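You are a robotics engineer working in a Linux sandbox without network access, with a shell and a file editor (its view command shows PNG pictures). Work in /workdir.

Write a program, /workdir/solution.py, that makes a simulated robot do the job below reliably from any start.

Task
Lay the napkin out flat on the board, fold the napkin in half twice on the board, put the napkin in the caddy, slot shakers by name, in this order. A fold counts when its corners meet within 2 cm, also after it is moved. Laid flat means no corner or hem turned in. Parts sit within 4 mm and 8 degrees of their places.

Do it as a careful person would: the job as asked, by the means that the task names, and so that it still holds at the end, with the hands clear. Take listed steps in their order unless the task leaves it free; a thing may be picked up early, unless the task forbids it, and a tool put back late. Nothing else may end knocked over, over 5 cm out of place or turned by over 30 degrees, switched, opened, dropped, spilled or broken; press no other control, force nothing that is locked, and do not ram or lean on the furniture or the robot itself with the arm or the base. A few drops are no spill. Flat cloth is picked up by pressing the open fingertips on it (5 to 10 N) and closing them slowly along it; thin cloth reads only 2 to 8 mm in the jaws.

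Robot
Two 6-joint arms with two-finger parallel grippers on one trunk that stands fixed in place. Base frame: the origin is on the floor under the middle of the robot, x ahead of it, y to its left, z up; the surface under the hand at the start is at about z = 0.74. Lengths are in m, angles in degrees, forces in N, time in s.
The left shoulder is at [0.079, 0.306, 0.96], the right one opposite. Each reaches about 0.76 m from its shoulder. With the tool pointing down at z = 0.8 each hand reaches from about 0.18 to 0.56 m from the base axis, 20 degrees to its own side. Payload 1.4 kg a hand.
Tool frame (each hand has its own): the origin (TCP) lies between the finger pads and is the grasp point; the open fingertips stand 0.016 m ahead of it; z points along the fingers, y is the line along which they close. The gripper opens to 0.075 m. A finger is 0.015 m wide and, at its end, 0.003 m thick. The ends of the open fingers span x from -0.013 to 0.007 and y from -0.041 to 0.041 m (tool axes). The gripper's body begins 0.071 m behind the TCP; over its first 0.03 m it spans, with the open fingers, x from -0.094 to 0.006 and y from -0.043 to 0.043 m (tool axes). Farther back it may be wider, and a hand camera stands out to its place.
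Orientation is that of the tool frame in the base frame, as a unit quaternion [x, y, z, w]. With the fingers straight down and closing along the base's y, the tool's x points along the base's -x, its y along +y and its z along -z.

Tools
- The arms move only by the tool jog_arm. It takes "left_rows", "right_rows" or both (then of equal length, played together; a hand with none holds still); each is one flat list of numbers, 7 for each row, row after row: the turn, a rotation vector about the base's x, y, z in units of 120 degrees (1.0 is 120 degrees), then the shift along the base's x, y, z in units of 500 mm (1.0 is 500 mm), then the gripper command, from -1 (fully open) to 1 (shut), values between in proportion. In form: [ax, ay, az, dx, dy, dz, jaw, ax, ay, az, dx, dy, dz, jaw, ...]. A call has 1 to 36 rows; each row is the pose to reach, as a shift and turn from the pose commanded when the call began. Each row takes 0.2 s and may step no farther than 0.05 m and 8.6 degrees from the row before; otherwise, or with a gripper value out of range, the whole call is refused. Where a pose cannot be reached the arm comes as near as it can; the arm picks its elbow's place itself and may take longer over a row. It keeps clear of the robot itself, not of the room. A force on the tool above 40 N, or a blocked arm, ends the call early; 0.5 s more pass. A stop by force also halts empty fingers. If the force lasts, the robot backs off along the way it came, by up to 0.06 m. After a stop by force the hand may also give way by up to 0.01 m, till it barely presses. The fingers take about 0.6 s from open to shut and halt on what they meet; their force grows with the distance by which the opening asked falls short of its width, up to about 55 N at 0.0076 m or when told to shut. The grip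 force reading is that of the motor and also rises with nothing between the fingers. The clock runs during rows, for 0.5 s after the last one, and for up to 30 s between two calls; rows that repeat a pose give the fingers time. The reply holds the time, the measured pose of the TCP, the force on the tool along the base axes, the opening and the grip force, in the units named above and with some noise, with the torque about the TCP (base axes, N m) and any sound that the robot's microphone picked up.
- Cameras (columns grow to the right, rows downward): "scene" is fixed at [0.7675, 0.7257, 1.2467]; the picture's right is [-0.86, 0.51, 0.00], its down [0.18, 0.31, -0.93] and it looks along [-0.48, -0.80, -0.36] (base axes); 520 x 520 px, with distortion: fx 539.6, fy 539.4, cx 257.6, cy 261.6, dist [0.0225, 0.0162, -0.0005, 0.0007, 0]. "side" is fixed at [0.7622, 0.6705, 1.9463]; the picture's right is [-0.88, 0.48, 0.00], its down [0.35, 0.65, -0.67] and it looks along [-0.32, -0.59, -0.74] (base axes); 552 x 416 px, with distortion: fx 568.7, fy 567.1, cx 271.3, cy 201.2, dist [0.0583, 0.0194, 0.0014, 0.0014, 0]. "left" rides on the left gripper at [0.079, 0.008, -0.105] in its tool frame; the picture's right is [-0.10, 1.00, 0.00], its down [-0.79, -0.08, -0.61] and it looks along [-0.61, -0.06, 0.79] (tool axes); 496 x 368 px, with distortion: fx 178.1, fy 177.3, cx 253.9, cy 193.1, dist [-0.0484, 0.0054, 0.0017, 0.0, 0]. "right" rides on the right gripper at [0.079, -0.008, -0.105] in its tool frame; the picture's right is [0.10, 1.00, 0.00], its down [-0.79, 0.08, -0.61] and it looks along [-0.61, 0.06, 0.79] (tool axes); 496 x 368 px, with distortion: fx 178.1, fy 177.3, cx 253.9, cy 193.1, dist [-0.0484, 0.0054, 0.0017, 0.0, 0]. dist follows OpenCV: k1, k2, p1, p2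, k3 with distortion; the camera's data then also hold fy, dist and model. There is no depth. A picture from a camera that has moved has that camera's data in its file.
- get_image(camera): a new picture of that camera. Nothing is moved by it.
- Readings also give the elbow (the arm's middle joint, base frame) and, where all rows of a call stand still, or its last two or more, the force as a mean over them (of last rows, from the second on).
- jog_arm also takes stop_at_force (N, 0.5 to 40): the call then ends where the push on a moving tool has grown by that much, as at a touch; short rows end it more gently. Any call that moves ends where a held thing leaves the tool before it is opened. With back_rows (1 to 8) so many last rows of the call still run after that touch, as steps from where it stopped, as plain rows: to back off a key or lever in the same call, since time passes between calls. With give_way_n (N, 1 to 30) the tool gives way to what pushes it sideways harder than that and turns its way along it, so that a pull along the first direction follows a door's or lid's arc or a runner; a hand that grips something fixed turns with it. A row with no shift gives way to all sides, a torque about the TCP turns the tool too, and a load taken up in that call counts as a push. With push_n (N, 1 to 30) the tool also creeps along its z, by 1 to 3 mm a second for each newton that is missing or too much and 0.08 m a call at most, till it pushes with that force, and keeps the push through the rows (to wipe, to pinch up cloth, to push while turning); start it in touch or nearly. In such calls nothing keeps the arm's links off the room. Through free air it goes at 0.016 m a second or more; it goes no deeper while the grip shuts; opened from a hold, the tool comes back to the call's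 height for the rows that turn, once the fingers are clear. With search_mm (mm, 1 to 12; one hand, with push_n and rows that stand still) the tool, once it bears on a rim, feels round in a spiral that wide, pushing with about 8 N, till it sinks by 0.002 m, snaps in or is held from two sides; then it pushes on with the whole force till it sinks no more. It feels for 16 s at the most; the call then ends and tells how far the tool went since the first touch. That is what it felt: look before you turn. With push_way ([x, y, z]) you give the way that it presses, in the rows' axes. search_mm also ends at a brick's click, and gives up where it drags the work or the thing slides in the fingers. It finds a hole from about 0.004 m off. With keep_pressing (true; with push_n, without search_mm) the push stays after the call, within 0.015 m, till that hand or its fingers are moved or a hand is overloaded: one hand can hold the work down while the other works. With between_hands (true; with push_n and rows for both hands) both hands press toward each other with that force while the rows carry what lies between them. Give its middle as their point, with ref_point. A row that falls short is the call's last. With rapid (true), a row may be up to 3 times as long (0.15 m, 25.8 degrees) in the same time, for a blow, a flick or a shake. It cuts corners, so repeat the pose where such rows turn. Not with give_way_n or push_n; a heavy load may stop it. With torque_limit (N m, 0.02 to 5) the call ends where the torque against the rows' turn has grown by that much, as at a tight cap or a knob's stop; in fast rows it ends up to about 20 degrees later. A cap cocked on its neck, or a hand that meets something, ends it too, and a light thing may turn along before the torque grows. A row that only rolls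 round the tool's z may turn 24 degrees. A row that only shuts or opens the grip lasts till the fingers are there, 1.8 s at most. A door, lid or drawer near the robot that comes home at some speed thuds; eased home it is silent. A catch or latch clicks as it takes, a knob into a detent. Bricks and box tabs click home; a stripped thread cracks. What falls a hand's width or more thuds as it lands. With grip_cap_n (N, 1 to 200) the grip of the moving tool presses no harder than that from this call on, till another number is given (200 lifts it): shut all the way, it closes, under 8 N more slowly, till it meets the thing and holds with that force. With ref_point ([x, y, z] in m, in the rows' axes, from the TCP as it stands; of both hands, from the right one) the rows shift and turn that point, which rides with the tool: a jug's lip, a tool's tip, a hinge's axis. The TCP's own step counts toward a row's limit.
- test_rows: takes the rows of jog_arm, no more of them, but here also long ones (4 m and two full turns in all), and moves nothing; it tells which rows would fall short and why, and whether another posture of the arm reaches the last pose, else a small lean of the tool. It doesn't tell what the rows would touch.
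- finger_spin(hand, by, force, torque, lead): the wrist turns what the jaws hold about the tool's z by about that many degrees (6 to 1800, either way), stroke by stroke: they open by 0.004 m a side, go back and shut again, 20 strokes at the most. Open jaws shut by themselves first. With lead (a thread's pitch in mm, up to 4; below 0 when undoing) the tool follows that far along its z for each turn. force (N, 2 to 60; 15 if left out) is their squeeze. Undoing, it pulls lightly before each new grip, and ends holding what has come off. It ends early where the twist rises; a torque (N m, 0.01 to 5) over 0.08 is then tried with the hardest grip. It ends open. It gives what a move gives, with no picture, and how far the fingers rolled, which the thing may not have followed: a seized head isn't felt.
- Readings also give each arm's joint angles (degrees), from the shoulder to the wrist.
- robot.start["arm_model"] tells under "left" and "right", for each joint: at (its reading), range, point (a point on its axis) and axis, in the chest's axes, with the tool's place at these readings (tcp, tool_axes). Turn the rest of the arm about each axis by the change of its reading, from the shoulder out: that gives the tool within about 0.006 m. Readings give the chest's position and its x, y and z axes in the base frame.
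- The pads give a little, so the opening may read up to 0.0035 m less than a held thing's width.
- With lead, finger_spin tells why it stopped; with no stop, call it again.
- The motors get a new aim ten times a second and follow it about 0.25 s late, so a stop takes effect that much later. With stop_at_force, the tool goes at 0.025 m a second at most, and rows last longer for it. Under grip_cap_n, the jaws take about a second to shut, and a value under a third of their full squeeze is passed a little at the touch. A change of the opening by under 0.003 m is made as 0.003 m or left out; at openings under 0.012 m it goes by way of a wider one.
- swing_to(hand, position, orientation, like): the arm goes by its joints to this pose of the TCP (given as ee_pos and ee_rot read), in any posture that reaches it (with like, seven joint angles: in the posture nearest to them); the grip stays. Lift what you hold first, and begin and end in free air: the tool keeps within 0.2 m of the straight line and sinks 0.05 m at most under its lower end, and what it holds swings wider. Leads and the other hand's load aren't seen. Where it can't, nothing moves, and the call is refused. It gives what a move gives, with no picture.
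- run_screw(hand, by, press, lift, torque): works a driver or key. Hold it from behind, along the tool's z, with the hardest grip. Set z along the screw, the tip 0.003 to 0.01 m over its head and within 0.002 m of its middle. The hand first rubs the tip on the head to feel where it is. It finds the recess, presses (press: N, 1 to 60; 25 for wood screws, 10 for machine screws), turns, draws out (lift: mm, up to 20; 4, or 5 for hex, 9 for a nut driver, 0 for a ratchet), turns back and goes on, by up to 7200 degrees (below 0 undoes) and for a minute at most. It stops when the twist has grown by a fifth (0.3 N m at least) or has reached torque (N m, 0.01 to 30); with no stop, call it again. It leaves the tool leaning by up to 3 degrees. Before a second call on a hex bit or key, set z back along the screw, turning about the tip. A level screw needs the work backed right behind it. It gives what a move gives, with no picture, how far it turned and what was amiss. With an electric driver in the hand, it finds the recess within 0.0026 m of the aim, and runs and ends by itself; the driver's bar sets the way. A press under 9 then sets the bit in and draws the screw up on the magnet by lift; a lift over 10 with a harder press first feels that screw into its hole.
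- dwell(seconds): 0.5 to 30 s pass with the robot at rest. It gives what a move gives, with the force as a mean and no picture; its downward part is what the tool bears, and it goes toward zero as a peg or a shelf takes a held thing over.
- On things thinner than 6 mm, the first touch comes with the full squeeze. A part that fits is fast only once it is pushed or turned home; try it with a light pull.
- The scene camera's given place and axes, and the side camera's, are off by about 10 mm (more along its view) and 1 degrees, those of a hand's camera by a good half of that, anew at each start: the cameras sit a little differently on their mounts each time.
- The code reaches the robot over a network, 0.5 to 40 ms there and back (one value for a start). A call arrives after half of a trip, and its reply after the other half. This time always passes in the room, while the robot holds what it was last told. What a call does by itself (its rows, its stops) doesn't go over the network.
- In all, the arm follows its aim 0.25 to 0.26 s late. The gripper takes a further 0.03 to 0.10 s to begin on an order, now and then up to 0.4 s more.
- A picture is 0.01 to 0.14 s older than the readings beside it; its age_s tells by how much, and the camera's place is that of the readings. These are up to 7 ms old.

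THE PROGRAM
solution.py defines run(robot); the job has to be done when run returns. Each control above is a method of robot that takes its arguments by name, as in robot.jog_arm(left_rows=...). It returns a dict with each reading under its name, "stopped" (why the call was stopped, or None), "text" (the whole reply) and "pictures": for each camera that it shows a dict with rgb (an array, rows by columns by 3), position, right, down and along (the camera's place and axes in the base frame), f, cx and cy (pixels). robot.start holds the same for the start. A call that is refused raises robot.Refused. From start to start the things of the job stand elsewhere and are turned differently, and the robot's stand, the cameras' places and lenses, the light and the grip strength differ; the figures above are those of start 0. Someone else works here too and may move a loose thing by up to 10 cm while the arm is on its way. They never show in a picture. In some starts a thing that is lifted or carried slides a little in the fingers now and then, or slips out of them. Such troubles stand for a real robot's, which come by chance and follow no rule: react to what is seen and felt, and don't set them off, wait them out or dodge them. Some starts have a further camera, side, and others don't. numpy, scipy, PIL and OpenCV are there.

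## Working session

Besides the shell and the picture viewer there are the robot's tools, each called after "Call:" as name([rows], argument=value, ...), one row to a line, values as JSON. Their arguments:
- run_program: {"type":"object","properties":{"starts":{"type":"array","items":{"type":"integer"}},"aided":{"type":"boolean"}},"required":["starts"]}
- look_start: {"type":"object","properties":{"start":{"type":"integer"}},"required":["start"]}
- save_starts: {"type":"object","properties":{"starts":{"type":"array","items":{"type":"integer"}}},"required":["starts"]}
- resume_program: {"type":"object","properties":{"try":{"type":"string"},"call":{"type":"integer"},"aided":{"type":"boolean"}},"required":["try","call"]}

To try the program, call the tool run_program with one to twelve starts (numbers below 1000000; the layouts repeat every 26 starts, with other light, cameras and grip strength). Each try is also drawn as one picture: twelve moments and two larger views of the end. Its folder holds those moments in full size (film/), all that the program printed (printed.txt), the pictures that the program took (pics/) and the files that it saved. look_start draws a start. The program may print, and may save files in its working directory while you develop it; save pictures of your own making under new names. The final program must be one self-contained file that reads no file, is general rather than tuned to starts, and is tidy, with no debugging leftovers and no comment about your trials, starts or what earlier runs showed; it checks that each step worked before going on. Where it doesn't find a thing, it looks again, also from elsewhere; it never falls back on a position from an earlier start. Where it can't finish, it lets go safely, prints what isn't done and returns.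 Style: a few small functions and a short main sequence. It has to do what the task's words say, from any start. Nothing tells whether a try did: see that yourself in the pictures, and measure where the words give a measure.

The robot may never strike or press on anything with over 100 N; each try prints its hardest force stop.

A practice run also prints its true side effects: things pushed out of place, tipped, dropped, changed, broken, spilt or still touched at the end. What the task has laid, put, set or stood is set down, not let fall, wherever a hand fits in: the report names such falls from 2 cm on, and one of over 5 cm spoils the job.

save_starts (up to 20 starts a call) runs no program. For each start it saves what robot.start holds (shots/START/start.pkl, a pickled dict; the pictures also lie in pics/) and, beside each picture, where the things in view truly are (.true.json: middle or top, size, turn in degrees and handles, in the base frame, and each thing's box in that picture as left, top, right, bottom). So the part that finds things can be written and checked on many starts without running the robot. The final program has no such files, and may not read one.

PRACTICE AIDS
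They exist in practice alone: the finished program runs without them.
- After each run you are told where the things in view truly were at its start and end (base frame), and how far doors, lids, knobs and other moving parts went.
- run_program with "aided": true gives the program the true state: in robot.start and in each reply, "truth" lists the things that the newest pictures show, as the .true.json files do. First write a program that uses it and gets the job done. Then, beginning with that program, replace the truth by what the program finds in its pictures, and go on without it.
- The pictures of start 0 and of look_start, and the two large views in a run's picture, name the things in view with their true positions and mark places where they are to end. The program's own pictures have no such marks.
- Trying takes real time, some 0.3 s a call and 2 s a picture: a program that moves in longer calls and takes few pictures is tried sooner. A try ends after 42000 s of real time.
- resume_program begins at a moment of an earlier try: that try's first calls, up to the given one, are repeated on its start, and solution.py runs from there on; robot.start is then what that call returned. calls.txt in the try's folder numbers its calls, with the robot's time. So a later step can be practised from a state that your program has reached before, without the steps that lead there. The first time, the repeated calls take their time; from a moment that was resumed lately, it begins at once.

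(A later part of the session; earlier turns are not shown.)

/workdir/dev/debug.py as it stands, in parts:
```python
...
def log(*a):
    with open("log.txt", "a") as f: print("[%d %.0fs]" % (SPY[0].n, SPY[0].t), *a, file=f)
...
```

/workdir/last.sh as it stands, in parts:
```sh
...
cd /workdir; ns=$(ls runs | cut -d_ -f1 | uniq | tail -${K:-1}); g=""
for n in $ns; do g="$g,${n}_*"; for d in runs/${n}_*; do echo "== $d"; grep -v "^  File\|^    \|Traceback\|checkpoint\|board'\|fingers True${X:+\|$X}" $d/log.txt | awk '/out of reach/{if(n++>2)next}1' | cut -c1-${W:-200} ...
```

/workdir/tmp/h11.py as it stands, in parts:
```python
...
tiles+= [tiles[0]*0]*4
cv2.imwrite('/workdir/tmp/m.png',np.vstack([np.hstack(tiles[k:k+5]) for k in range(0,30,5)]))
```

Call:
run_program(starts=[28,54,80,106,132,158,184,210,236,262,288,314], aided=true)

```text
start 28: the program ran to its end; ended at 160 s after 115 calls; force stops 0; side effects: none; picture: runs/095_start28/film.png
truly, at the start (base frame, m): napkin middle [0.481, 0.127, 0.775], its own corners [[0.637, 0.094, 0.763], [0.554, 0.27, 0.763], [0.365, 0.101, 0.765], [0.424, -0.023, 0.763]], 45% lying open; board top [0.515, 0.082, 0.762], turned -90.0 degrees; caddy top [0.453, -0.27, 0.746], turned -90.0 degrees; cheese shaker middle [0.625, 0.341, 0.788], turned 95.0 degrees; chili shaker middle [0.319, 0.401, 0.778], turned -155.0 degrees; basil shaker middle [0.598, 0.429, 0.788], turned 10.0 degrees; garlic shaker middle [0.419, 0.372, 0.788], turned -5.0 degrees; fennel shaker middle [0.486, 0.45, 0.788], turned 114.0 degrees; board middle [0.515, 0.082, 0.751], turned -90.0 degrees; shaker stand middle [0.518, 0.405, 0.753], turned -88.0 degrees; caddy middle [0.489, -0.27, 0.755], turned -90.0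 degrees
truly, at the end (base frame, m): napkin middle [0.435, 0.117, 0.769], its own corners [[0.426, 0.122, 0.766], [0.386, 0.184, 0.763], [0.364, 0.192, 0.763], [0.403, 0.135, 0.766]], 25% lying open; board top [0.515, 0.082, 0.762], turned -91.0 degrees; caddy top [0.453, -0.27, 0.746], turned -90.0 degrees; cheese shaker middle [0.625, 0.341, 0.788], turned 95.0 degrees; chili shaker middle [0.319, 0.401, 0.778], turned -155.0 degrees; basil shaker middle [0.598, 0.429, 0.788], turned 10.0 degrees; garlic shaker middle [0.419, 0.372, 0.788], turned -5.0 degrees; fennel shaker middle [0.486, 0.45, 0.788], turned 114.0 degrees; board middle [0.515, 0.082, 0.751], turned -91.0 degrees; shaker stand middle [0.518, 0.405, 0.753], turned -88.0 degrees; caddy middle [0.489, -0.27, 0.755], turned -90.0 degrees

start 54: the program ran to its end; ended at 162 s after 115 calls; force stops 0; side effects: none; picture: runs/095_start54/film.png
truly, at the start (base frame, m): napkin middle [0.481, 0.127, 0.775], its own corners [[0.637, 0.095, 0.763], [0.554, 0.27, 0.763], [0.365, 0.101, 0.765], [0.424, -0.023, 0.763]], 45% lying open; board top [0.515, 0.082, 0.762], turned -90.0 degrees; caddy top [0.453, -0.27, 0.746], turned -90.0 degrees; cheese shaker middle [0.625, 0.342, 0.788], turned 95.0 degrees; chili shaker middle [0.319, 0.401, 0.778], turned -155.0 degrees; basil shaker middle [0.598, 0.429, 0.788], turned 10.0 degrees; garlic shaker middle [0.419, 0.372, 0.788], turned -5.0 degrees; fennel shaker middle [0.486, 0.45, 0.788], turned 114.0 degrees; board middle [0.515, 0.082, 0.751], turned -90.0 degrees; shaker stand middle [0.518, 0.405, 0.753], turned -88.0 degrees; caddy middle [0.489, -0.27, 0.755], turned -90.0 degrees
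truly, at the end (base frame, m): napkin middle [0.457, 0.156, 0.771], its own corners [[0.431, 0.11, 0.796], [0.41, 0.215, 0.763], [0.42, 0.199, 0.763], [0.438, 0.154, 0.776]], 19% lying open; board top [0.515, 0.082, 0.762], turned -90.0 degrees; caddy top [0.453, -0.27, 0.746], turned -90.0 degrees; cheese shaker middle [0.625, 0.342, 0.788], turned 95.0 degrees; chili shaker middle [0.319, 0.401, 0.778], turned -155.0 degrees; basil shaker middle [0.598, 0.429, 0.788], turned 10.0 degrees; garlic shaker middle [0.419, 0.372, 0.788], turned -5.0 degrees; fennel shaker middle [0.486, 0.45, 0.788], turned 114.0 degrees; board middle [0.515, 0.082, 0.751], turned -90.0 degrees; shaker stand middle [0.518, 0.405, 0.753], turned -88.0 degrees; caddy middle [0.489, -0.27, 0.755], turned -90.0 degrees

start 80: the program ran to its end; ended at 164 s after 119 calls; force stops 0; side effects: none; picture: runs/095_start80/film.png
truly, at the start (base frame, m): napkin middle [0.481, 0.127, 0.775], its own corners [[0.637, 0.095, 0.763], [0.554, 0.27, 0.763], [0.365, 0.101, 0.765], [0.424, -0.023, 0.763]], 45% lying open; board top [0.515, 0.082, 0.762], turned -90.0 degrees; caddy top [0.453, -0.27, 0.746], turned -90.0 degrees; cheese shaker middle [0.625, 0.342, 0.788], turned 95.0 degrees; chili shaker middle [0.319, 0.401, 0.778], turned -155.0 degrees; basil shaker middle [0.598, 0.429, 0.788], turned 10.0 degrees; garlic shaker middle [0.419, 0.372, 0.788], turned -5.0 degrees; fennel shaker middle [0.486, 0.45, 0.788], turned 114.0 degrees; board middle [0.515, 0.082, 0.751], turned -90.0 degrees; caddy middle [0.489, -0.27, 0.755], turned -90.0 degrees; shaker stand middle [0.518, 0.405, 0.753], turned -88.0 degrees
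truly, at the end (base frame, m): napkin middle [0.416, 0.15, 0.766], its own corners [[0.348, 0.228, 0.779], [0.349, 0.221, 0.763], [0.341, 0.216, 0.763], [0.351, 0.241, 0.763]], 27% lying open; board top [0.515, 0.082, 0.762], turned -90.0 degrees; caddy top [0.453, -0.27, 0.746], turned -90.0 degrees; cheese shaker middle [0.625, 0.342, 0.788], turned 95.0 degrees; chili shaker middle [0.319, 0.401, 0.778], turned -155.0 degrees; basil shaker middle [0.598, 0.429, 0.788], turned 10.0 degrees; garlic shaker middle [0.419, 0.372, 0.788], turned -5.0 degrees; fennel shaker middle [0.486, 0.45, 0.788], turned 114.0 degrees; board middle [0.515, 0.082, 0.751], turned -90.0 degrees; shaker stand middle [0.518, 0.405, 0.753], turned -88.0 degrees; caddy middle [0.489, -0.27, 0.755], turned -90.0 degrees

start 106: the program ran to its end; ended at 168 s after 120 calls; force stops 0; side effects: none; picture: runs/095_start106/film.png
truly, at the start (base frame, m): napkin middle [0.481, 0.127, 0.775], its own corners [[0.637, 0.094, 0.763], [0.554, 0.27, 0.763], [0.365, 0.101, 0.765], [0.424, -0.023, 0.763]], 45% lying open; board top [0.515, 0.082, 0.762], turned -90.0 degrees; caddy top [0.453, -0.27, 0.746], turned -90.0 degrees; cheese shaker middle [0.625, 0.341, 0.788], turned 95.0 degrees; chili shaker middle [0.319, 0.401, 0.778], turned -155.0 degrees; basil shaker middle [0.598, 0.429, 0.788], turned 10.0 degrees; garlic shaker middle [0.419, 0.372, 0.788], turned -5.0 degrees; fennel shaker middle [0.486, 0.45, 0.788], turned 114.0 degrees; board middle [0.515, 0.082, 0.751], turned -90.0 degrees; caddy middle [0.489, -0.27, 0.755], turned -90.0 degrees; shaker stand middle [0.518, 0.405, 0.753], turned -88.0 degrees
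truly, at the end (base frame, m): napkin middle [0.462, 0.114, 0.77], its own corners [[0.415, 0.177, 0.795], [0.419, 0.201, 0.763], [0.42, 0.196, 0.764], [0.387, 0.188, 0.778]], 25% lying open; board top [0.515, 0.082, 0.762], turned -90.0 degrees; caddy top [0.453, -0.27, 0.746], turned -90.0 degrees; cheese shaker middle [0.625, 0.341, 0.788], turned 95.0 degrees; chili shaker middle [0.319, 0.401, 0.778], turned -155.0 degrees; basil shaker middle [0.598, 0.429, 0.788], turned 10.0 degrees; garlic shaker middle [0.419, 0.372, 0.788], turned -5.0 degrees; fennel shaker middle [0.486, 0.45, 0.788], turned 114.0 degrees; board middle [0.515, 0.082, 0.751], turned -90.0 degrees; shaker stand middle [0.518, 0.405, 0.753], turned -88.0 degrees; caddy middle [0.489, -0.27, 0.755], turned -90.0 degrees

start 132: the program ran to its end; ended at 164 s after 121 calls; force stops 0; side effects: none; picture: runs/095_start132/film.png
truly, at the start (base frame, m): napkin middle [0.481, 0.127, 0.775], its own corners [[0.637, 0.094, 0.763], [0.554, 0.27, 0.763], [0.365, 0.101, 0.765], [0.424, -0.023, 0.763]], 45% lying open; board top [0.515, 0.082, 0.762], turned -90.0 degrees; caddy top [0.453, -0.27, 0.746], turned -90.0 degrees; cheese shaker middle [0.625, 0.341, 0.788], turned 95.0 degrees; chili shaker middle [0.319, 0.401, 0.778], turned -155.0 degrees; basil shaker middle [0.598, 0.429, 0.788], turned 10.0 degrees; garlic shaker middle [0.419, 0.372, 0.788], turned -5.0 degrees; fennel shaker middle [0.486, 0.45, 0.788], turned 114.0 degrees; board middle [0.515, 0.082, 0.751], turned -90.0 degrees; caddy middle [0.489, -0.27, 0.755], turned -90.0 degrees; shaker stand middle [0.518, 0.405, 0.753], turned -88.0 degrees
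truly, at the end (base frame, m): napkin middle [0.473, 0.145, 0.773], its own corners [[0.449, 0.15, 0.819], [0.429, 0.211, 0.763], [0.418, 0.21, 0.763], [0.423, 0.215, 0.783]], 22% lying open; board top [0.515, 0.082, 0.762], turned -91.0 degrees; caddy top [0.453, -0.27, 0.746], turned -90.0 degrees; cheese shaker middle [0.625, 0.341, 0.788], turned 95.0 degrees; chili shaker middle [0.319, 0.401, 0.778], turned -155.0 degrees; basil shaker middle [0.598, 0.429, 0.788], turned 10.0 degrees; garlic shaker middle [0.419, 0.372, 0.788], turned -5.0 degrees; fennel shaker middle [0.486, 0.45, 0.788], turned 114.0 degrees; board middle [0.515, 0.082, 0.751], turned -91.0 degrees; shaker stand middle [0.518, 0.405, 0.753], turned -88.0 degrees; caddy middle [0.489, -0.27, 0.755], turned -90.0 degrees

start 158: the program ran to its end; ended at 332 s after 213 calls; force stops 0; side effects: none; picture: runs/095_start158/film.png
truly, at the start (base frame, m): napkin middle [0.481, 0.127, 0.775], its own corners [[0.637, 0.095, 0.763], [0.554, 0.27, 0.763], [0.365, 0.101, 0.765], [0.424, -0.023, 0.763]], 45% lying open; board top [0.515, 0.082, 0.762], turned -90.0 degrees; caddy top [0.453, -0.27, 0.746], turned -90.0 degrees; cheese shaker middle [0.625, 0.342, 0.788], turned 95.0 degrees; chili shaker middle [0.319, 0.401, 0.778], turned -155.0 degrees; basil shaker middle [0.598, 0.429, 0.788], turned 10.0 degrees; garlic shaker middle [0.419, 0.372, 0.788], turned -5.0 degrees; fennel shaker middle [0.486, 0.45, 0.788], turned 114.0 degrees; board middle [0.515, 0.082, 0.751], turned -90.0 degrees; caddy middle [0.489, -0.27, 0.755], turned -90.0 degrees; shaker stand middle [0.518, 0.405, 0.753], turned -88.0 degrees
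truly, at the end (base frame, m): napkin middle [0.501, 0.059, 0.763], its own corners [[0.661, -0.11, 0.763], [0.667, 0.206, 0.763], [0.349, 0.222, 0.763], [0.345, -0.096, 0.763]], 100% lying open; board top [0.515, 0.082, 0.762], turned -90.0 degrees; caddy top [0.453, -0.27, 0.746], turned -90.0 degrees; cheese shaker middle [0.625, 0.342, 0.788], turned 95.0 degrees; chili shaker middle [0.319, 0.401, 0.778], turned -155.0 degrees; basil shaker middle [0.598, 0.429, 0.788], turned 10.0 degrees; garlic shaker middle [0.419, 0.372, 0.788], turned -5.0 degrees; fennel shaker middle [0.486, 0.45, 0.788], turned 114.0 degrees; board middle [0.515, 0.082, 0.751], turned -90.0 degrees; caddy middle [0.489, -0.27, 0.755], turned -90.0 degrees; shaker stand middle [0.518, 0.405, 0.753], turned -88.0 degrees

start 184: the program ran to its end; ended at 131 s after 92 calls; force stops 0; side effects: none; picture: runs/095_start184/film.png
truly, at the start (base frame, m): napkin middle [0.481, 0.127, 0.775], its own corners [[0.637, 0.095, 0.763], [0.554, 0.27, 0.763], [0.365, 0.101, 0.765], [0.424, -0.023, 0.763]], 45% lying open; board top [0.515, 0.082, 0.762], turned -90.0 degrees; caddy top [0.453, -0.27, 0.746], turned -90.0 degrees; cheese shaker middle [0.625, 0.342, 0.788], turned 95.0 degrees; chili shaker middle [0.319, 0.401, 0.778], turned -155.0 degrees; basil shaker middle [0.598, 0.429, 0.788], turned 10.0 degrees; garlic shaker middle [0.419, 0.372, 0.788], turned -5.0 degrees; fennel shaker middle [0.486, 0.45, 0.788], turned 114.0 degrees; board middle [0.515, 0.082, 0.751], turned -90.0 degrees; caddy middle [0.489, -0.27, 0.755], turned -90.0 degrees; shaker stand middle [0.518, 0.405, 0.753], turned -88.0 degrees
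truly, at the end (base frame, m): napkin middle [0.5, 0.141, 0.768], its own corners [[0.509, 0.068, 0.784], [0.667, 0.22, 0.763], [0.356, 0.232, 0.763], [0.482, 0.068, 0.768]], 47% lying open; board top [0.515, 0.082, 0.762], turned -90.0 degrees; caddy top [0.453, -0.27, 0.746], turned -90.0 degrees; cheese shaker middle [0.625, 0.342, 0.788], turned 95.0 degrees; chili shaker middle [0.319, 0.401, 0.778], turned -155.0 degrees; basil shaker middle [0.598, 0.429, 0.788], turned 10.0 degrees; garlic shaker middle [0.419, 0.372, 0.788], turned -5.0 degrees; fennel shaker middle [0.486, 0.45, 0.788], turned 114.0 degrees; board middle [0.515, 0.082, 0.751], turned -90.0 degrees; shaker stand middle [0.518, 0.405, 0.753], turned -88.0 degrees; caddy middle [0.489, -0.27, 0.755], turned -90.0 degrees

start 210: the program ran to its end; ended at 166 s after 116 calls; force stops 0; side effects: none; picture: runs/095_start210/film.png
truly, at the start (base frame, m): napkin middle [0.481, 0.127, 0.775], its own corners [[0.637, 0.094, 0.763], [0.554, 0.27, 0.763], [0.365, 0.101, 0.765], [0.424, -0.023, 0.763]], 45% lying open; board top [0.515, 0.082, 0.762], turned -90.0 degrees; caddy top [0.453, -0.27, 0.746], turned -90.0 degrees; cheese shaker middle [0.625, 0.341, 0.788], turned 95.0 degrees; chili shaker middle [0.319, 0.401, 0.778], turned -155.0 degrees; basil shaker middle [0.598, 0.429, 0.788], turned 10.0 degrees; garlic shaker middle [0.419, 0.372, 0.788], turned -5.0 degrees; fennel shaker middle [0.486, 0.45, 0.788], turned 114.0 degrees; board middle [0.515, 0.082, 0.751], turned -90.0 degrees; caddy middle [0.489, -0.27, 0.755], turned -90.0 degrees; shaker stand middle [0.518, 0.405, 0.753], turned -88.0 degrees
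truly, at the end (base frame, m): napkin middle [0.412, 0.139, 0.768], its own corners [[0.344, 0.158, 0.768], [0.348, 0.218, 0.763], [0.333, 0.211, 0.764], [0.346, 0.167, 0.783]], 25% lying open; board top [0.515, 0.082, 0.762], turned -90.0 degrees; caddy top [0.453, -0.27, 0.746], turned -90.0 degrees; cheese shaker middle [0.625, 0.341, 0.788], turned 95.0 degrees; chili shaker middle [0.319, 0.401, 0.778], turned -155.0 degrees; basil shaker middle [0.598, 0.429, 0.788], turned 10.0 degrees; garlic shaker middle [0.419, 0.372, 0.788], turned -5.0 degrees; fennel shaker middle [0.486, 0.45, 0.788], turned 114.0 degrees; board middle [0.515, 0.082, 0.751], turned -90.0 degrees; shaker stand middle [0.518, 0.405, 0.753], turned -88.0 degrees; caddy middle [0.489, -0.27, 0.755], turned -90.0 degrees

start 236: the program ran to its end; ended at 187 s after 123 calls; force stops 0; side effects: none; picture: runs/095_start236/film.png
truly, at the start (base frame, m): napkin middle [0.481, 0.127, 0.775], its own corners [[0.637, 0.095, 0.763], [0.554, 0.27, 0.763], [0.365, 0.101, 0.765], [0.424, -0.023, 0.763]], 45% lying open; board top [0.515, 0.082, 0.762], turned -90.0 degrees; caddy top [0.453, -0.27, 0.746], turned -90.0 degrees; cheese shaker middle [0.625, 0.342, 0.788], turned 95.0 degrees; chili shaker middle [0.319, 0.401, 0.778], turned -155.0 degrees; basil shaker middle [0.598, 0.429, 0.788], turned 10.0 degrees; garlic shaker middle [0.419, 0.372, 0.788], turned -5.0 degrees; fennel shaker middle [0.486, 0.45, 0.788], turned 114.0 degrees; board middle [0.515, 0.082, 0.751], turned -90.0 degrees; shaker stand middle [0.518, 0.405, 0.753], turned -88.0 degrees; caddy middle [0.489, -0.27, 0.755], turned -90.0 degrees
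truly, at the end (base frame, m): napkin middle [0.455, 0.138, 0.772], its own corners [[0.43, 0.165, 0.796], [0.403, 0.219, 0.763], [0.399, 0.219, 0.769], [0.447, 0.141, 0.793]], 24% lying open; board top [0.515, 0.082, 0.762], turned -90.0 degrees; caddy top [0.453, -0.27, 0.746], turned -90.0 degrees; cheese shaker middle [0.625, 0.342, 0.788], turned 95.0 degrees; chili shaker middle [0.319, 0.401, 0.778], turned -155.0 degrees; basil shaker middle [0.598, 0.429, 0.788], turned 10.0 degrees; garlic shaker middle [0.419, 0.372, 0.788], turned -5.0 degrees; fennel shaker middle [0.486, 0.45, 0.788], turned 114.0 degrees; board middle [0.515, 0.082, 0.751], turned -90.0 degrees; shaker stand middle [0.518, 0.405, 0.753], turned -88.0 degrees; caddy middle [0.489, -0.27, 0.755], turned -90.0 degrees

start 262: the program ran to its end; ended at 170 s after 119 calls; force stops 0; side effects: none; picture: runs/095_start262/film.png
truly, at the start (base frame, m): napkin middle [0.481, 0.127, 0.775], its own corners [[0.637, 0.095, 0.763], [0.554, 0.27, 0.763], [0.365, 0.101, 0.765], [0.424, -0.023, 0.763]], 45% lying open; board top [0.515, 0.082, 0.762], turned -90.0 degrees; caddy top [0.453, -0.27, 0.746], turned -90.0 degrees; cheese shaker middle [0.625, 0.342, 0.788], turned 95.0 degrees; chili shaker middle [0.319, 0.401, 0.778], turned -155.0 degrees; basil shaker middle [0.598, 0.429, 0.788], turned 10.0 degrees; garlic shaker middle [0.419, 0.372, 0.788], turned -5.0 degrees; fennel shaker middle [0.486, 0.45, 0.788], turned 114.0 degrees; board middle [0.515, 0.082, 0.751], turned -90.0 degrees; shaker stand middle [0.518, 0.405, 0.753], turned -88.0 degrees; caddy middle [0.489, -0.27, 0.755], turned -90.0 degrees
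truly, at the end (base frame, m): napkin middle [0.455, 0.144, 0.769], its own corners [[0.405, 0.157, 0.766], [0.418, 0.241, 0.763], [0.406, 0.228, 0.763], [0.392, 0.152, 0.767]], 24% lying open; board top [0.515, 0.082, 0.762], turned -90.0 degrees; caddy top [0.453, -0.27, 0.746], turned -90.0 degrees; cheese shaker middle [0.625, 0.342, 0.788], turned 95.0 degrees; chili shaker middle [0.319, 0.401, 0.778], turned -155.0 degrees; basil shaker middle [0.598, 0.429, 0.788], turned 10.0 degrees; garlic shaker middle [0.419, 0.372, 0.788], turned -5.0 degrees; fennel shaker middle [0.486, 0.45, 0.788], turned 114.0 degrees; board middle [0.515, 0.082, 0.751], turned -90.0 degrees; shaker stand middle [0.518, 0.405, 0.753], turned -88.0 degrees; caddy middle [0.489, -0.27, 0.755], turned -90.0 degrees

start 288: the program ran to its end; ended at 166 s after 118 calls; force stops 0; side effects: none; picture: runs/095_start288/film.png
truly, at the start (base frame, m): napkin middle [0.481, 0.127, 0.775], its own corners [[0.637, 0.095, 0.763], [0.554, 0.27, 0.763], [0.365, 0.101, 0.765], [0.424, -0.023, 0.763]], 45% lying open; board top [0.515, 0.082, 0.762], turned -90.0 degrees; caddy top [0.453, -0.27, 0.746], turned -90.0 degrees; cheese shaker middle [0.625, 0.342, 0.788], turned 95.0 degrees; chili shaker middle [0.319, 0.401, 0.778], turned -155.0 degrees; basil shaker middle [0.598, 0.429, 0.788], turned 10.0 degrees; garlic shaker middle [0.419, 0.372, 0.788], turned -5.0 degrees; fennel shaker middle [0.486, 0.45, 0.788], turned 114.0 degrees; board middle [0.515, 0.082, 0.751], turned -90.0 degrees; caddy middle [0.489, -0.27, 0.755], turned -90.0 degrees; shaker stand middle [0.518, 0.405, 0.753], turned -88.0 degrees
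truly, at the end (base frame, m): napkin middle [0.523, 0.093, 0.771], its own corners [[0.5, 0.204, 0.763], [0.467, 0.165, 0.763], [0.489, 0.162, 0.764], [0.515, 0.183, 0.763]], 21% lying open; board top [0.515, 0.082, 0.762], turned -90.0 degrees; caddy top [0.453, -0.27, 0.746], turned -90.0 degrees; cheese shaker middle [0.625, 0.342, 0.788], turned 95.0 degrees; chili shaker middle [0.319, 0.401, 0.778], turned -155.0 degrees; basil shaker middle [0.598, 0.429, 0.788], turned 10.0 degrees; garlic shaker middle [0.419, 0.372, 0.788], turned -5.0 degrees; fennel shaker middle [0.486, 0.45, 0.788], turned 114.0 degrees; board middle [0.515, 0.082, 0.751], turned -90.0 degrees; shaker stand middle [0.518, 0.405, 0.753], turned -88.0 degrees; caddy middle [0.489, -0.27, 0.755], turned -90.0 degrees

start 314: the program ran to its end; ended at 170 s after 122 calls; force stops 0; side effects: none; picture: runs/095_start314/film.png
truly, at the start (base frame, m): napkin middle [0.481, 0.127, 0.775], its own corners [[0.637, 0.095, 0.763], [0.554, 0.27, 0.763], [0.365, 0.101, 0.765], [0.424, -0.023, 0.763]], 45% lying open; board top [0.515, 0.082, 0.762], turned -90.0 degrees; caddy top [0.453, -0.27, 0.746], turned -90.0 degrees; cheese shaker middle [0.625, 0.342, 0.788], turned 95.0 degrees; chili shaker middle [0.319, 0.401, 0.778], turned -155.0 degrees; basil shaker middle [0.598, 0.429, 0.788], turned 10.0 degrees; garlic shaker middle [0.419, 0.372, 0.788], turned -5.0 degrees; fennel shaker middle [0.486, 0.45, 0.788], turned 114.0 degrees; board middle [0.515, 0.082, 0.751], turned -90.0 degrees; shaker stand middle [0.518, 0.405, 0.753], turned -88.0 degrees; caddy middle [0.489, -0.27, 0.755], turned -90.0 degrees
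truly, at the end (base frame, m): napkin middle [0.425, 0.14, 0.767], its own corners [[0.358, 0.218, 0.786], [0.361, 0.21, 0.763], [0.35, 0.205, 0.763], [0.367, 0.22, 0.781]], 27% lying open; board top [0.515, 0.082, 0.762], turned -90.0 degrees; caddy top [0.453, -0.27, 0.746], turned -90.0 degrees; cheese shaker middle [0.625, 0.342, 0.788], turned 95.0 degrees; chili shaker middle [0.319, 0.401, 0.778], turned -155.0 degrees; basil shaker middle [0.598, 0.429, 0.788], turned 10.0 degrees; garlic shaker middle [0.419, 0.372, 0.788], turned -5.0 degrees; fennel shaker middle [0.486, 0.45, 0.788], turned 114.0 degrees; board middle [0.515, 0.082, 0.751], turned -90.0 degrees; shaker stand middle [0.518, 0.405, 0.753], turned -88.0 degrees; caddy middle [0.489, -0.27, 0.755], turned -90.0 degrees
```

```bash
cd /workdir; cat > tmp/rep.py <<'E'
import sys,glob,cv2,numpy as np,re
# usage: rep.py run 'logregex' 'pat,pat' width rows_per_start(last n pictures) [starts]
run,rx,pats,w=sys.argv[1],sys.argv[2],sys.argv[3],int(sys.argv[4]); per=int(sys.argv[5]) if len(sys.argv)>5 else 1
ds=sorted((d for r in run.split(',') for d in glob.glob('/workdir/runs/%s_*'%r)),key=lambda d:(d.split('/')[-1][:3],int(d.split('start')[-1])))
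if len(sys.argv)>6: ds=[d for d in ds if d.split('start')[-1] in sys.argv[6].split(',')]
rows=[]
for d in ds:
    s=d.split('start')[-1]
    if rx:
        for l in open(d+'/log.txt'):
            if re.search(rx,l): print(s,re.sub(r', ',',',l.rstrip().split('] ',1)[-1])[:210])
    ims=[]
    for p in pats.split(',') if pats else []:
        fs=sorted(glob.glob(d+'/s[0-9]*_'+p+'.png')); im=cv2.imread(fs[-1]) if fs else np.zeros((w,w,3),np.uint8)
        im=cv2.resize(im,(w,w),interpolation=cv2.INTER_AREA); cv2.putText(im,s+' '+p,(3,12),0,0.42,(0,255,255),1); ims.append(im)
    if ims: rows.append(np.hstack(ims))
if rows:
    while len(rows)%per: rows.append(rows[0]*0)
    cv2.imwrite('/workdir/tmp/m.png',np.vstack([np.hstack(rows[i:i+per]) for i in range(0,len(rows),per)]))
E
python3 tmp/rep.py 095 "pick|=|Error|STOPPED" strip,square 330 3
```

```text
28 pick True [('l','t0',[-3,3],0.0017),('r','t0',[-1,2],0.0019)]
28 =strip [[-140,-195,1],[-148,120,1],[-149,118,1],[-124,-166,2]] pairs [[-16,-29,-1],[1,2,0]] spread 315 open 0.48 top 24
28 pick True [('l','t27',[11,-19],0.0077)]
28 =square [[-89,41,4],[-128,103,1],[-150,112,1],[-111,54,4]] pairs [[22,-13,0],[22,-9,0]] spread 93 open 0.25 top 39
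54 pick True [('l','t0',[-2,1],0.0022),('r','t0',[-3,2],0.0022)]
54 =strip [[-117,-183,1],[-107,130,1],[-96,115,2],[-80,-146,5]] pairs [[-37,-37,-4],[-11,15,-1]] spread 313 open 0.43 top 21
54 pick True [('l','t27',[15,-18],0.0022)]
54 =square [[-84,29,34],[-104,134,1],[-94,118,1],[-76,73,14]] pairs [[-8,-44,20],[-10,16,0]] spread 112 open 0.19 top 36
80 pick True [('l','t0',[1,1],0.0018),('r','t0',[-1,-1],0.0014)]
80 =strip [[-196,-162,1],[-155,149,1],[-155,147,2],[-185,-159,10]] pairs [[-11,-3,-9],[0,2,-1]] spread 314 open 0.51 top 16
80 pick True [('l','t13',[2,-14],0.0023)]
80 =square [[-166,147,17],[-165,140,1],[-173,135,1],[-163,160,1]] pairs [[-3,-13,16],[8,5,0]] spread 26 open 0.27 top 27
106 pick True [('l','t0',[-2,8],0.0021),('r','t0',[1,-1],0.0021)]
106 =strip [[-127,-187,1],[-115,129,1],[-116,115,1],[-128,-176,1]] pairs [[1,-11,0],[1,14,0]] spread 316 open 0.46 top 28
106 pick True [('l','t24',[12,-19],0.0042)]
106 =square [[-99,96,33],[-95,120,1],[-94,115,2],[-127,107,16]] pairs [[28,-11,17],[-1,5,-1]] spread 40 open 0.25 top 35
132 pick True [('l','t0',[-1,9],0.0022),('r','t0',[-2,-1],0.0022)]
132 =strip [[-103,-190,1],[-87,122,1],[-84,107,2],[-96,-147,2]] pairs [[-7,-43,-1],[-3,15,-1]] spread 313 open 0.41 top 41
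132 pick True [('l','t30',[15,-23],0.0022)]
132 =square [[-66,68,57],[-85,130,1],[-96,129,1],[-91,134,21]] pairs [[25,-66,36],[11,1,0]] spread 87 open 0.22 top 57
158 = "strip"; n = see_napkin(rig); result(rig,"strip")
158     if pick_up(rig,pinches):
158   File "solution.py",line 1455,in pick_up
158     ok = _pick_up(rig,pinches,*a,**k)
158   File "solution.py",line 827,in pick_up
158     views = [rig.look(hand) for hand in pinches]
158     v = _look(self,hand,rough)
158     view = self.picture(hand,10 if rough else 3)
158     view = self.view_of(hand,self.robot.get_image(camera=hand)["pictures"][hand])
158     if s.t > CAP[0]: raise TimeoutError("cap")
158 TimeoutError: cap
184 pick False [('l','t0',[-27,-2],0.0571),('r','t0',[-30,-9],0.0571)]
184 =strip [[154,-179,2],[152,140,1],[-162,148,1],[-161,-167,1]] pairs [[315,-12,1],[314,-8,0]] spread 454 open 0.97 top 7
184 pick True [('l','t30',[12,-16],0.002)]
184 =square [[-6,-14,22],[152,138,1],[-159,150,1],[-33,-14,6]] pairs [[27,0,16],[311,-12,0]] spread 311 open 0.47 top 35
210 pick True [('l','t0',[-1,1],0.0021),('r','t0',[-8,1],0.0021)]
210 =strip [[-184,-181,1],[-167,136,1],[-161,131,17],[-169,-178,4]] pairs [[-15,-3,-3],[-6,5,-16]] spread 317 open 0.49 top 17
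210 pick True [('l','t16',[6,-19],0.0031)]
210 =square [[-170,78,6],[-166,138,1],[-181,131,2],[-168,87,21]] pairs [[-2,-9,-15],[15,7,-1]] spread 60 open 0.25 top 34
236 pick True [('l','t0',[1,-3],0.0019),('r','t0',[4,10],0.0019)]
236 =strip [[-128,-191,1],[-121,126,1],[-128,118,2],[-147,-193,3]] pairs [[19,2,-2],[7,8,-1]] spread 319 open 0.45 top 32
236 pick True [('l','t24',[8,-16],0.0034)]
236 =square [[-84,84,34],[-111,138,1],[-115,138,7],[-68,60,31]] pairs [[-16,24,3],[4,0,-6]] spread 94 open 0.24 top 43
262 pick True [('l','t0',[0,-4],0.0019),('r','t0',[3,12],0.0011)]
262 =strip [[-168,-158,1],[-108,155,1],[-127,131,1],[-167,-160,8]] pairs [[-1,2,-7],[19,24,0]] spread 320 open 0.44 top 26
262 pick True [('l','t16',[6,-18],0.0034)]
262 =square [[-109,76,4],[-96,160,1],[-108,147,1],[-122,71,5]] pairs [[13,5,-1],[12,13,0]] spread 92 open 0.24 top 26
288 pick True [('l','t0',[-2,6],0.0023),('r','t0',[-2,2],0.0023)]
288 =strip [[-89,-196,1],[-38,110,1],[-47,115,10],[-65,-186,2]] pairs [[-24,-10,-1],[9,-5,-9]] spread 314 open 0.38 top 33
288 pick True [('l','t39',[15,-18],0.002)]
288 =square [[-14,122,1],[-47,83,1],[-25,80,2],[1,101,1]] pairs [[-15,21,0],[-22,3,-1]] spread 51 open 0.21 top 33
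314 pick True [('l','t0',[-5,3],0.0019),('r','t0',[-4,3],0.0021)]
314 =strip [[-173,-179,1],[-153,134,1],[-160,131,1],[-159,-171,2]] pairs [[-14,-8,-1],[7,3,0]] spread 313 open 0.51 top 13
314 pick True [('l','t18',[4,-16],0.0029)]
314 =square [[-156,137,24],[-153,129,1],[-164,124,1],[-147,139,19]] pairs [[-9,-2,5],[11,5,0]] spread 28 open 0.27 top 36
```

View /workdir/tmp/m.png

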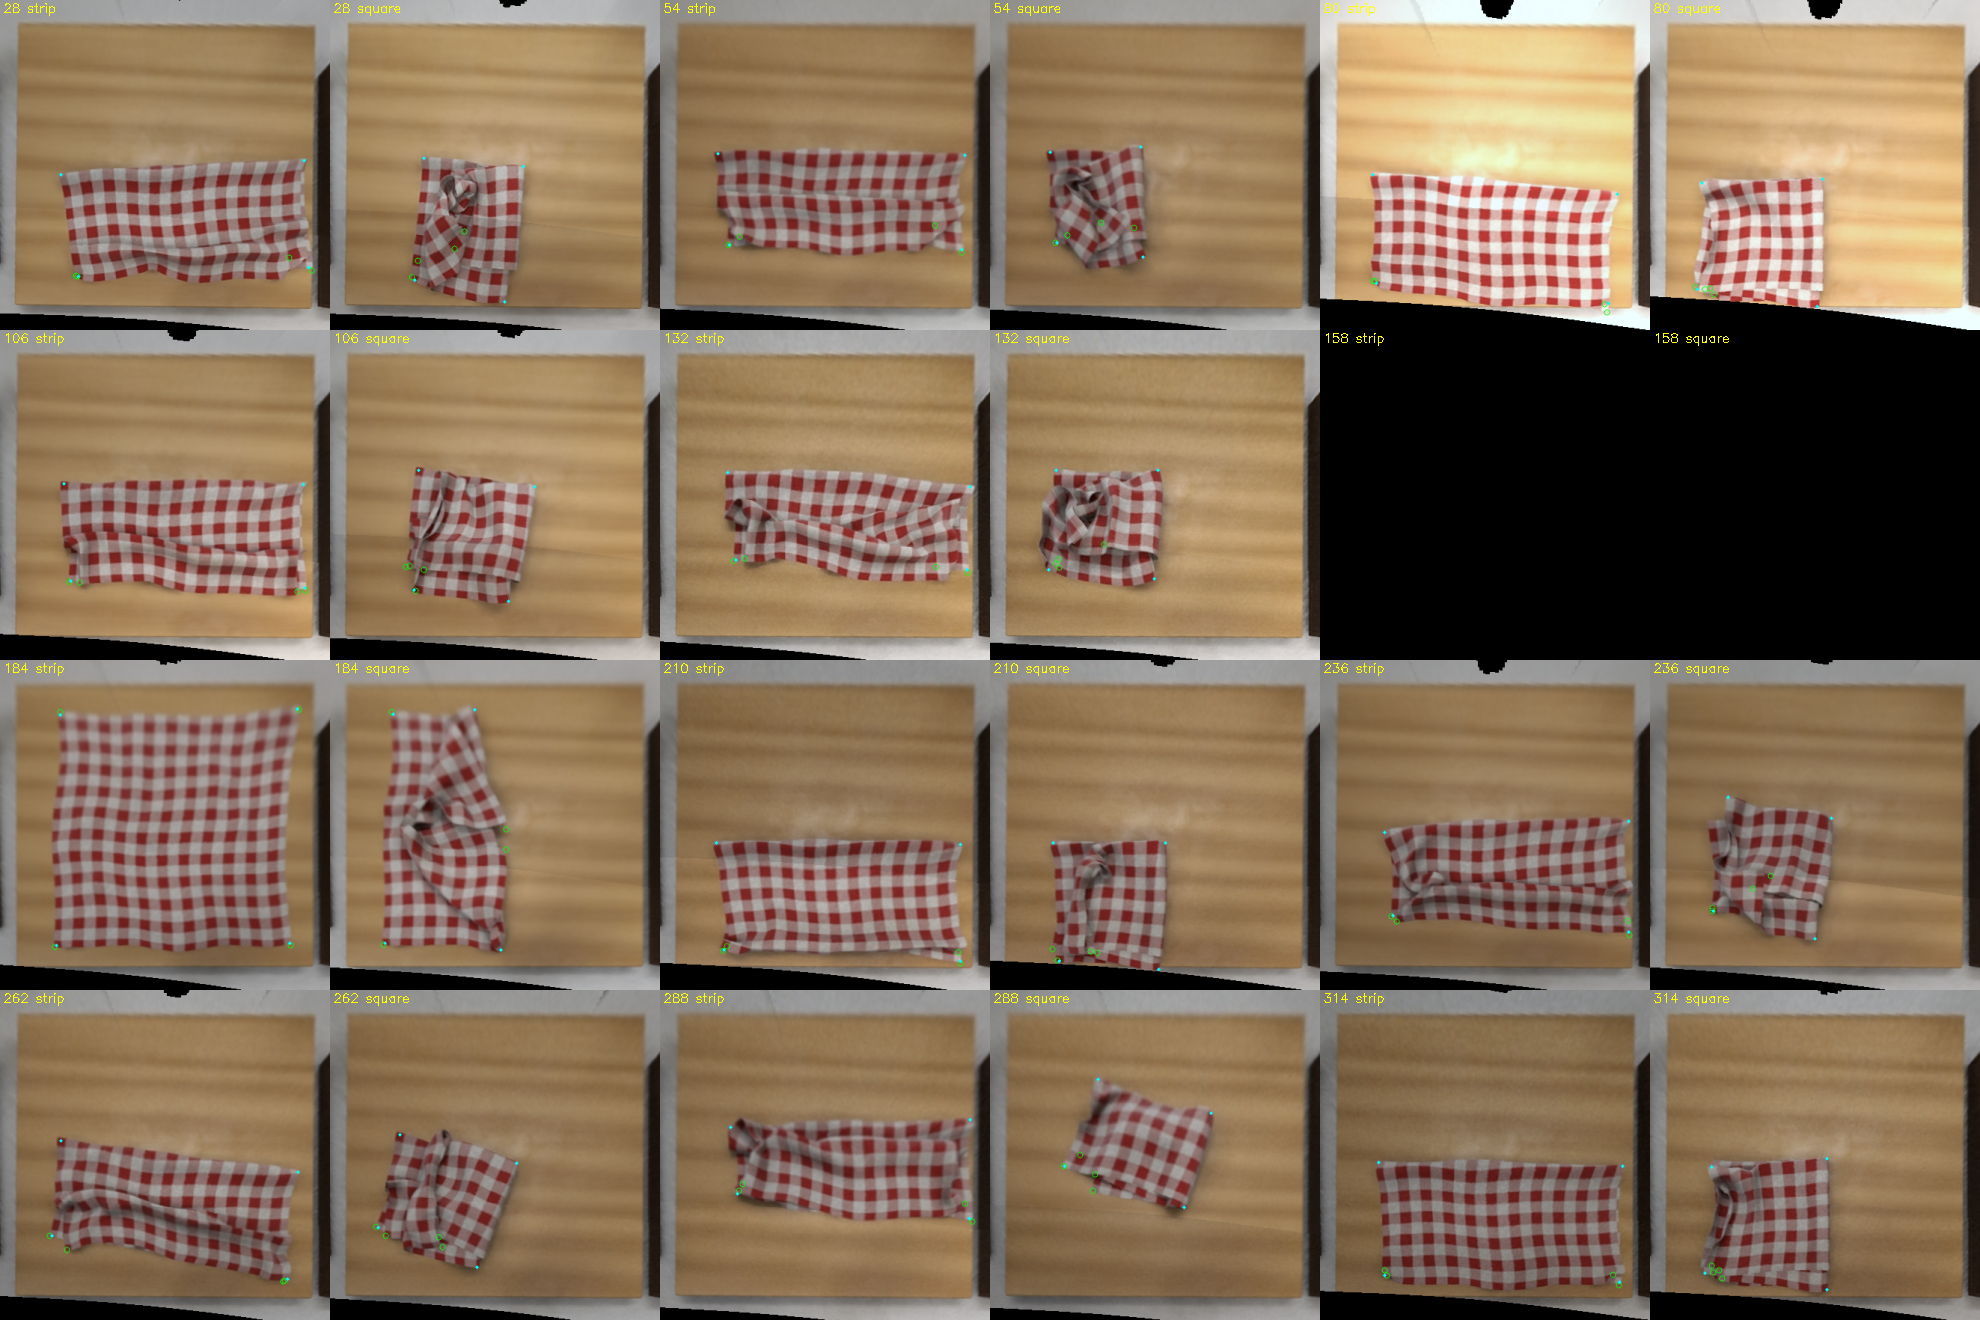

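```bash
cd /workdir; python3 tmp/rep.py 095 "#held|#down|#open" held,down,open,popen,square 390 1 80,314,210,288
```

```text
80 #held [[-171,-167,1],[-156,142,1],[-161,137,1],[-174,-169,10]] tips [[-107,-143,6],[-241,-593,207]] [0.0023,0.0304]
80 #down [[-160,101,37],[-164,140,1],[-171,136,1],[-152,107,46]] tips [[-88,115,13],[-241,-593,207]] [0.0023,0.0304]
80 #open [[-166,147,17],[-165,140,1],[-173,135,1],[-163,160,1]] tips [[-88,115,15],[-241,-593,207]] [0.075,0.0304]
210 #held [[-172,-189,1],[-167,131,1],[-180,122,10],[-156,-183,4]] tips [[-97,-150,6],[-238,-597,207]] [0.0031,0.0421]
210 #down [[-162,70,6],[-165,137,1],[-178,131,12],[-151,70,15]] tips [[-87,97,13],[-238,-597,207]] [0.0031,0.0421]
210 #open [[-174,73,6],[-166,137,1],[-180,131,5],[-171,80,9]] tips [[-88,93,13],[-238,-597,207]] [0.0749,0.0421]
288 #held [[-52,-220,6],[-53,91,1],[-52,92,4],[-47,-206,13]] tips [[-3,-181,9],[-238,-590,209]] [0.002,0.0574]
288 #down [[-31,91,42],[-34,89,1],[-34,97,3],[-12,123,1]] tips [[21,96,11],[-238,-590,209]] [0.0017,0.0574]
288 #open [[-10,60,50],[-47,83,1],[-25,80,2],[2,100,2]] tips [[27,95,14],[-238,-590,209]] [0.0749,0.0574]
314 #held [[-152,-186,1],[-153,129,1],[-162,123,1],[-146,-175,2]] tips [[-86,-148,6],[-239,-592,207]] [0.0029,0.075]
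314 #down [[-143,60,5],[-153,129,1],[-162,124,1],[-134,67,16]] tips [[-80,94,14],[-239,-592,207]] [0.0029,0.075]
314 #open [[-160,66,3],[-153,129,1],[-162,124,1],[-153,75,8]] tips [[-79,92,14],[-239,-592,207]] [0.075,0.075]
```

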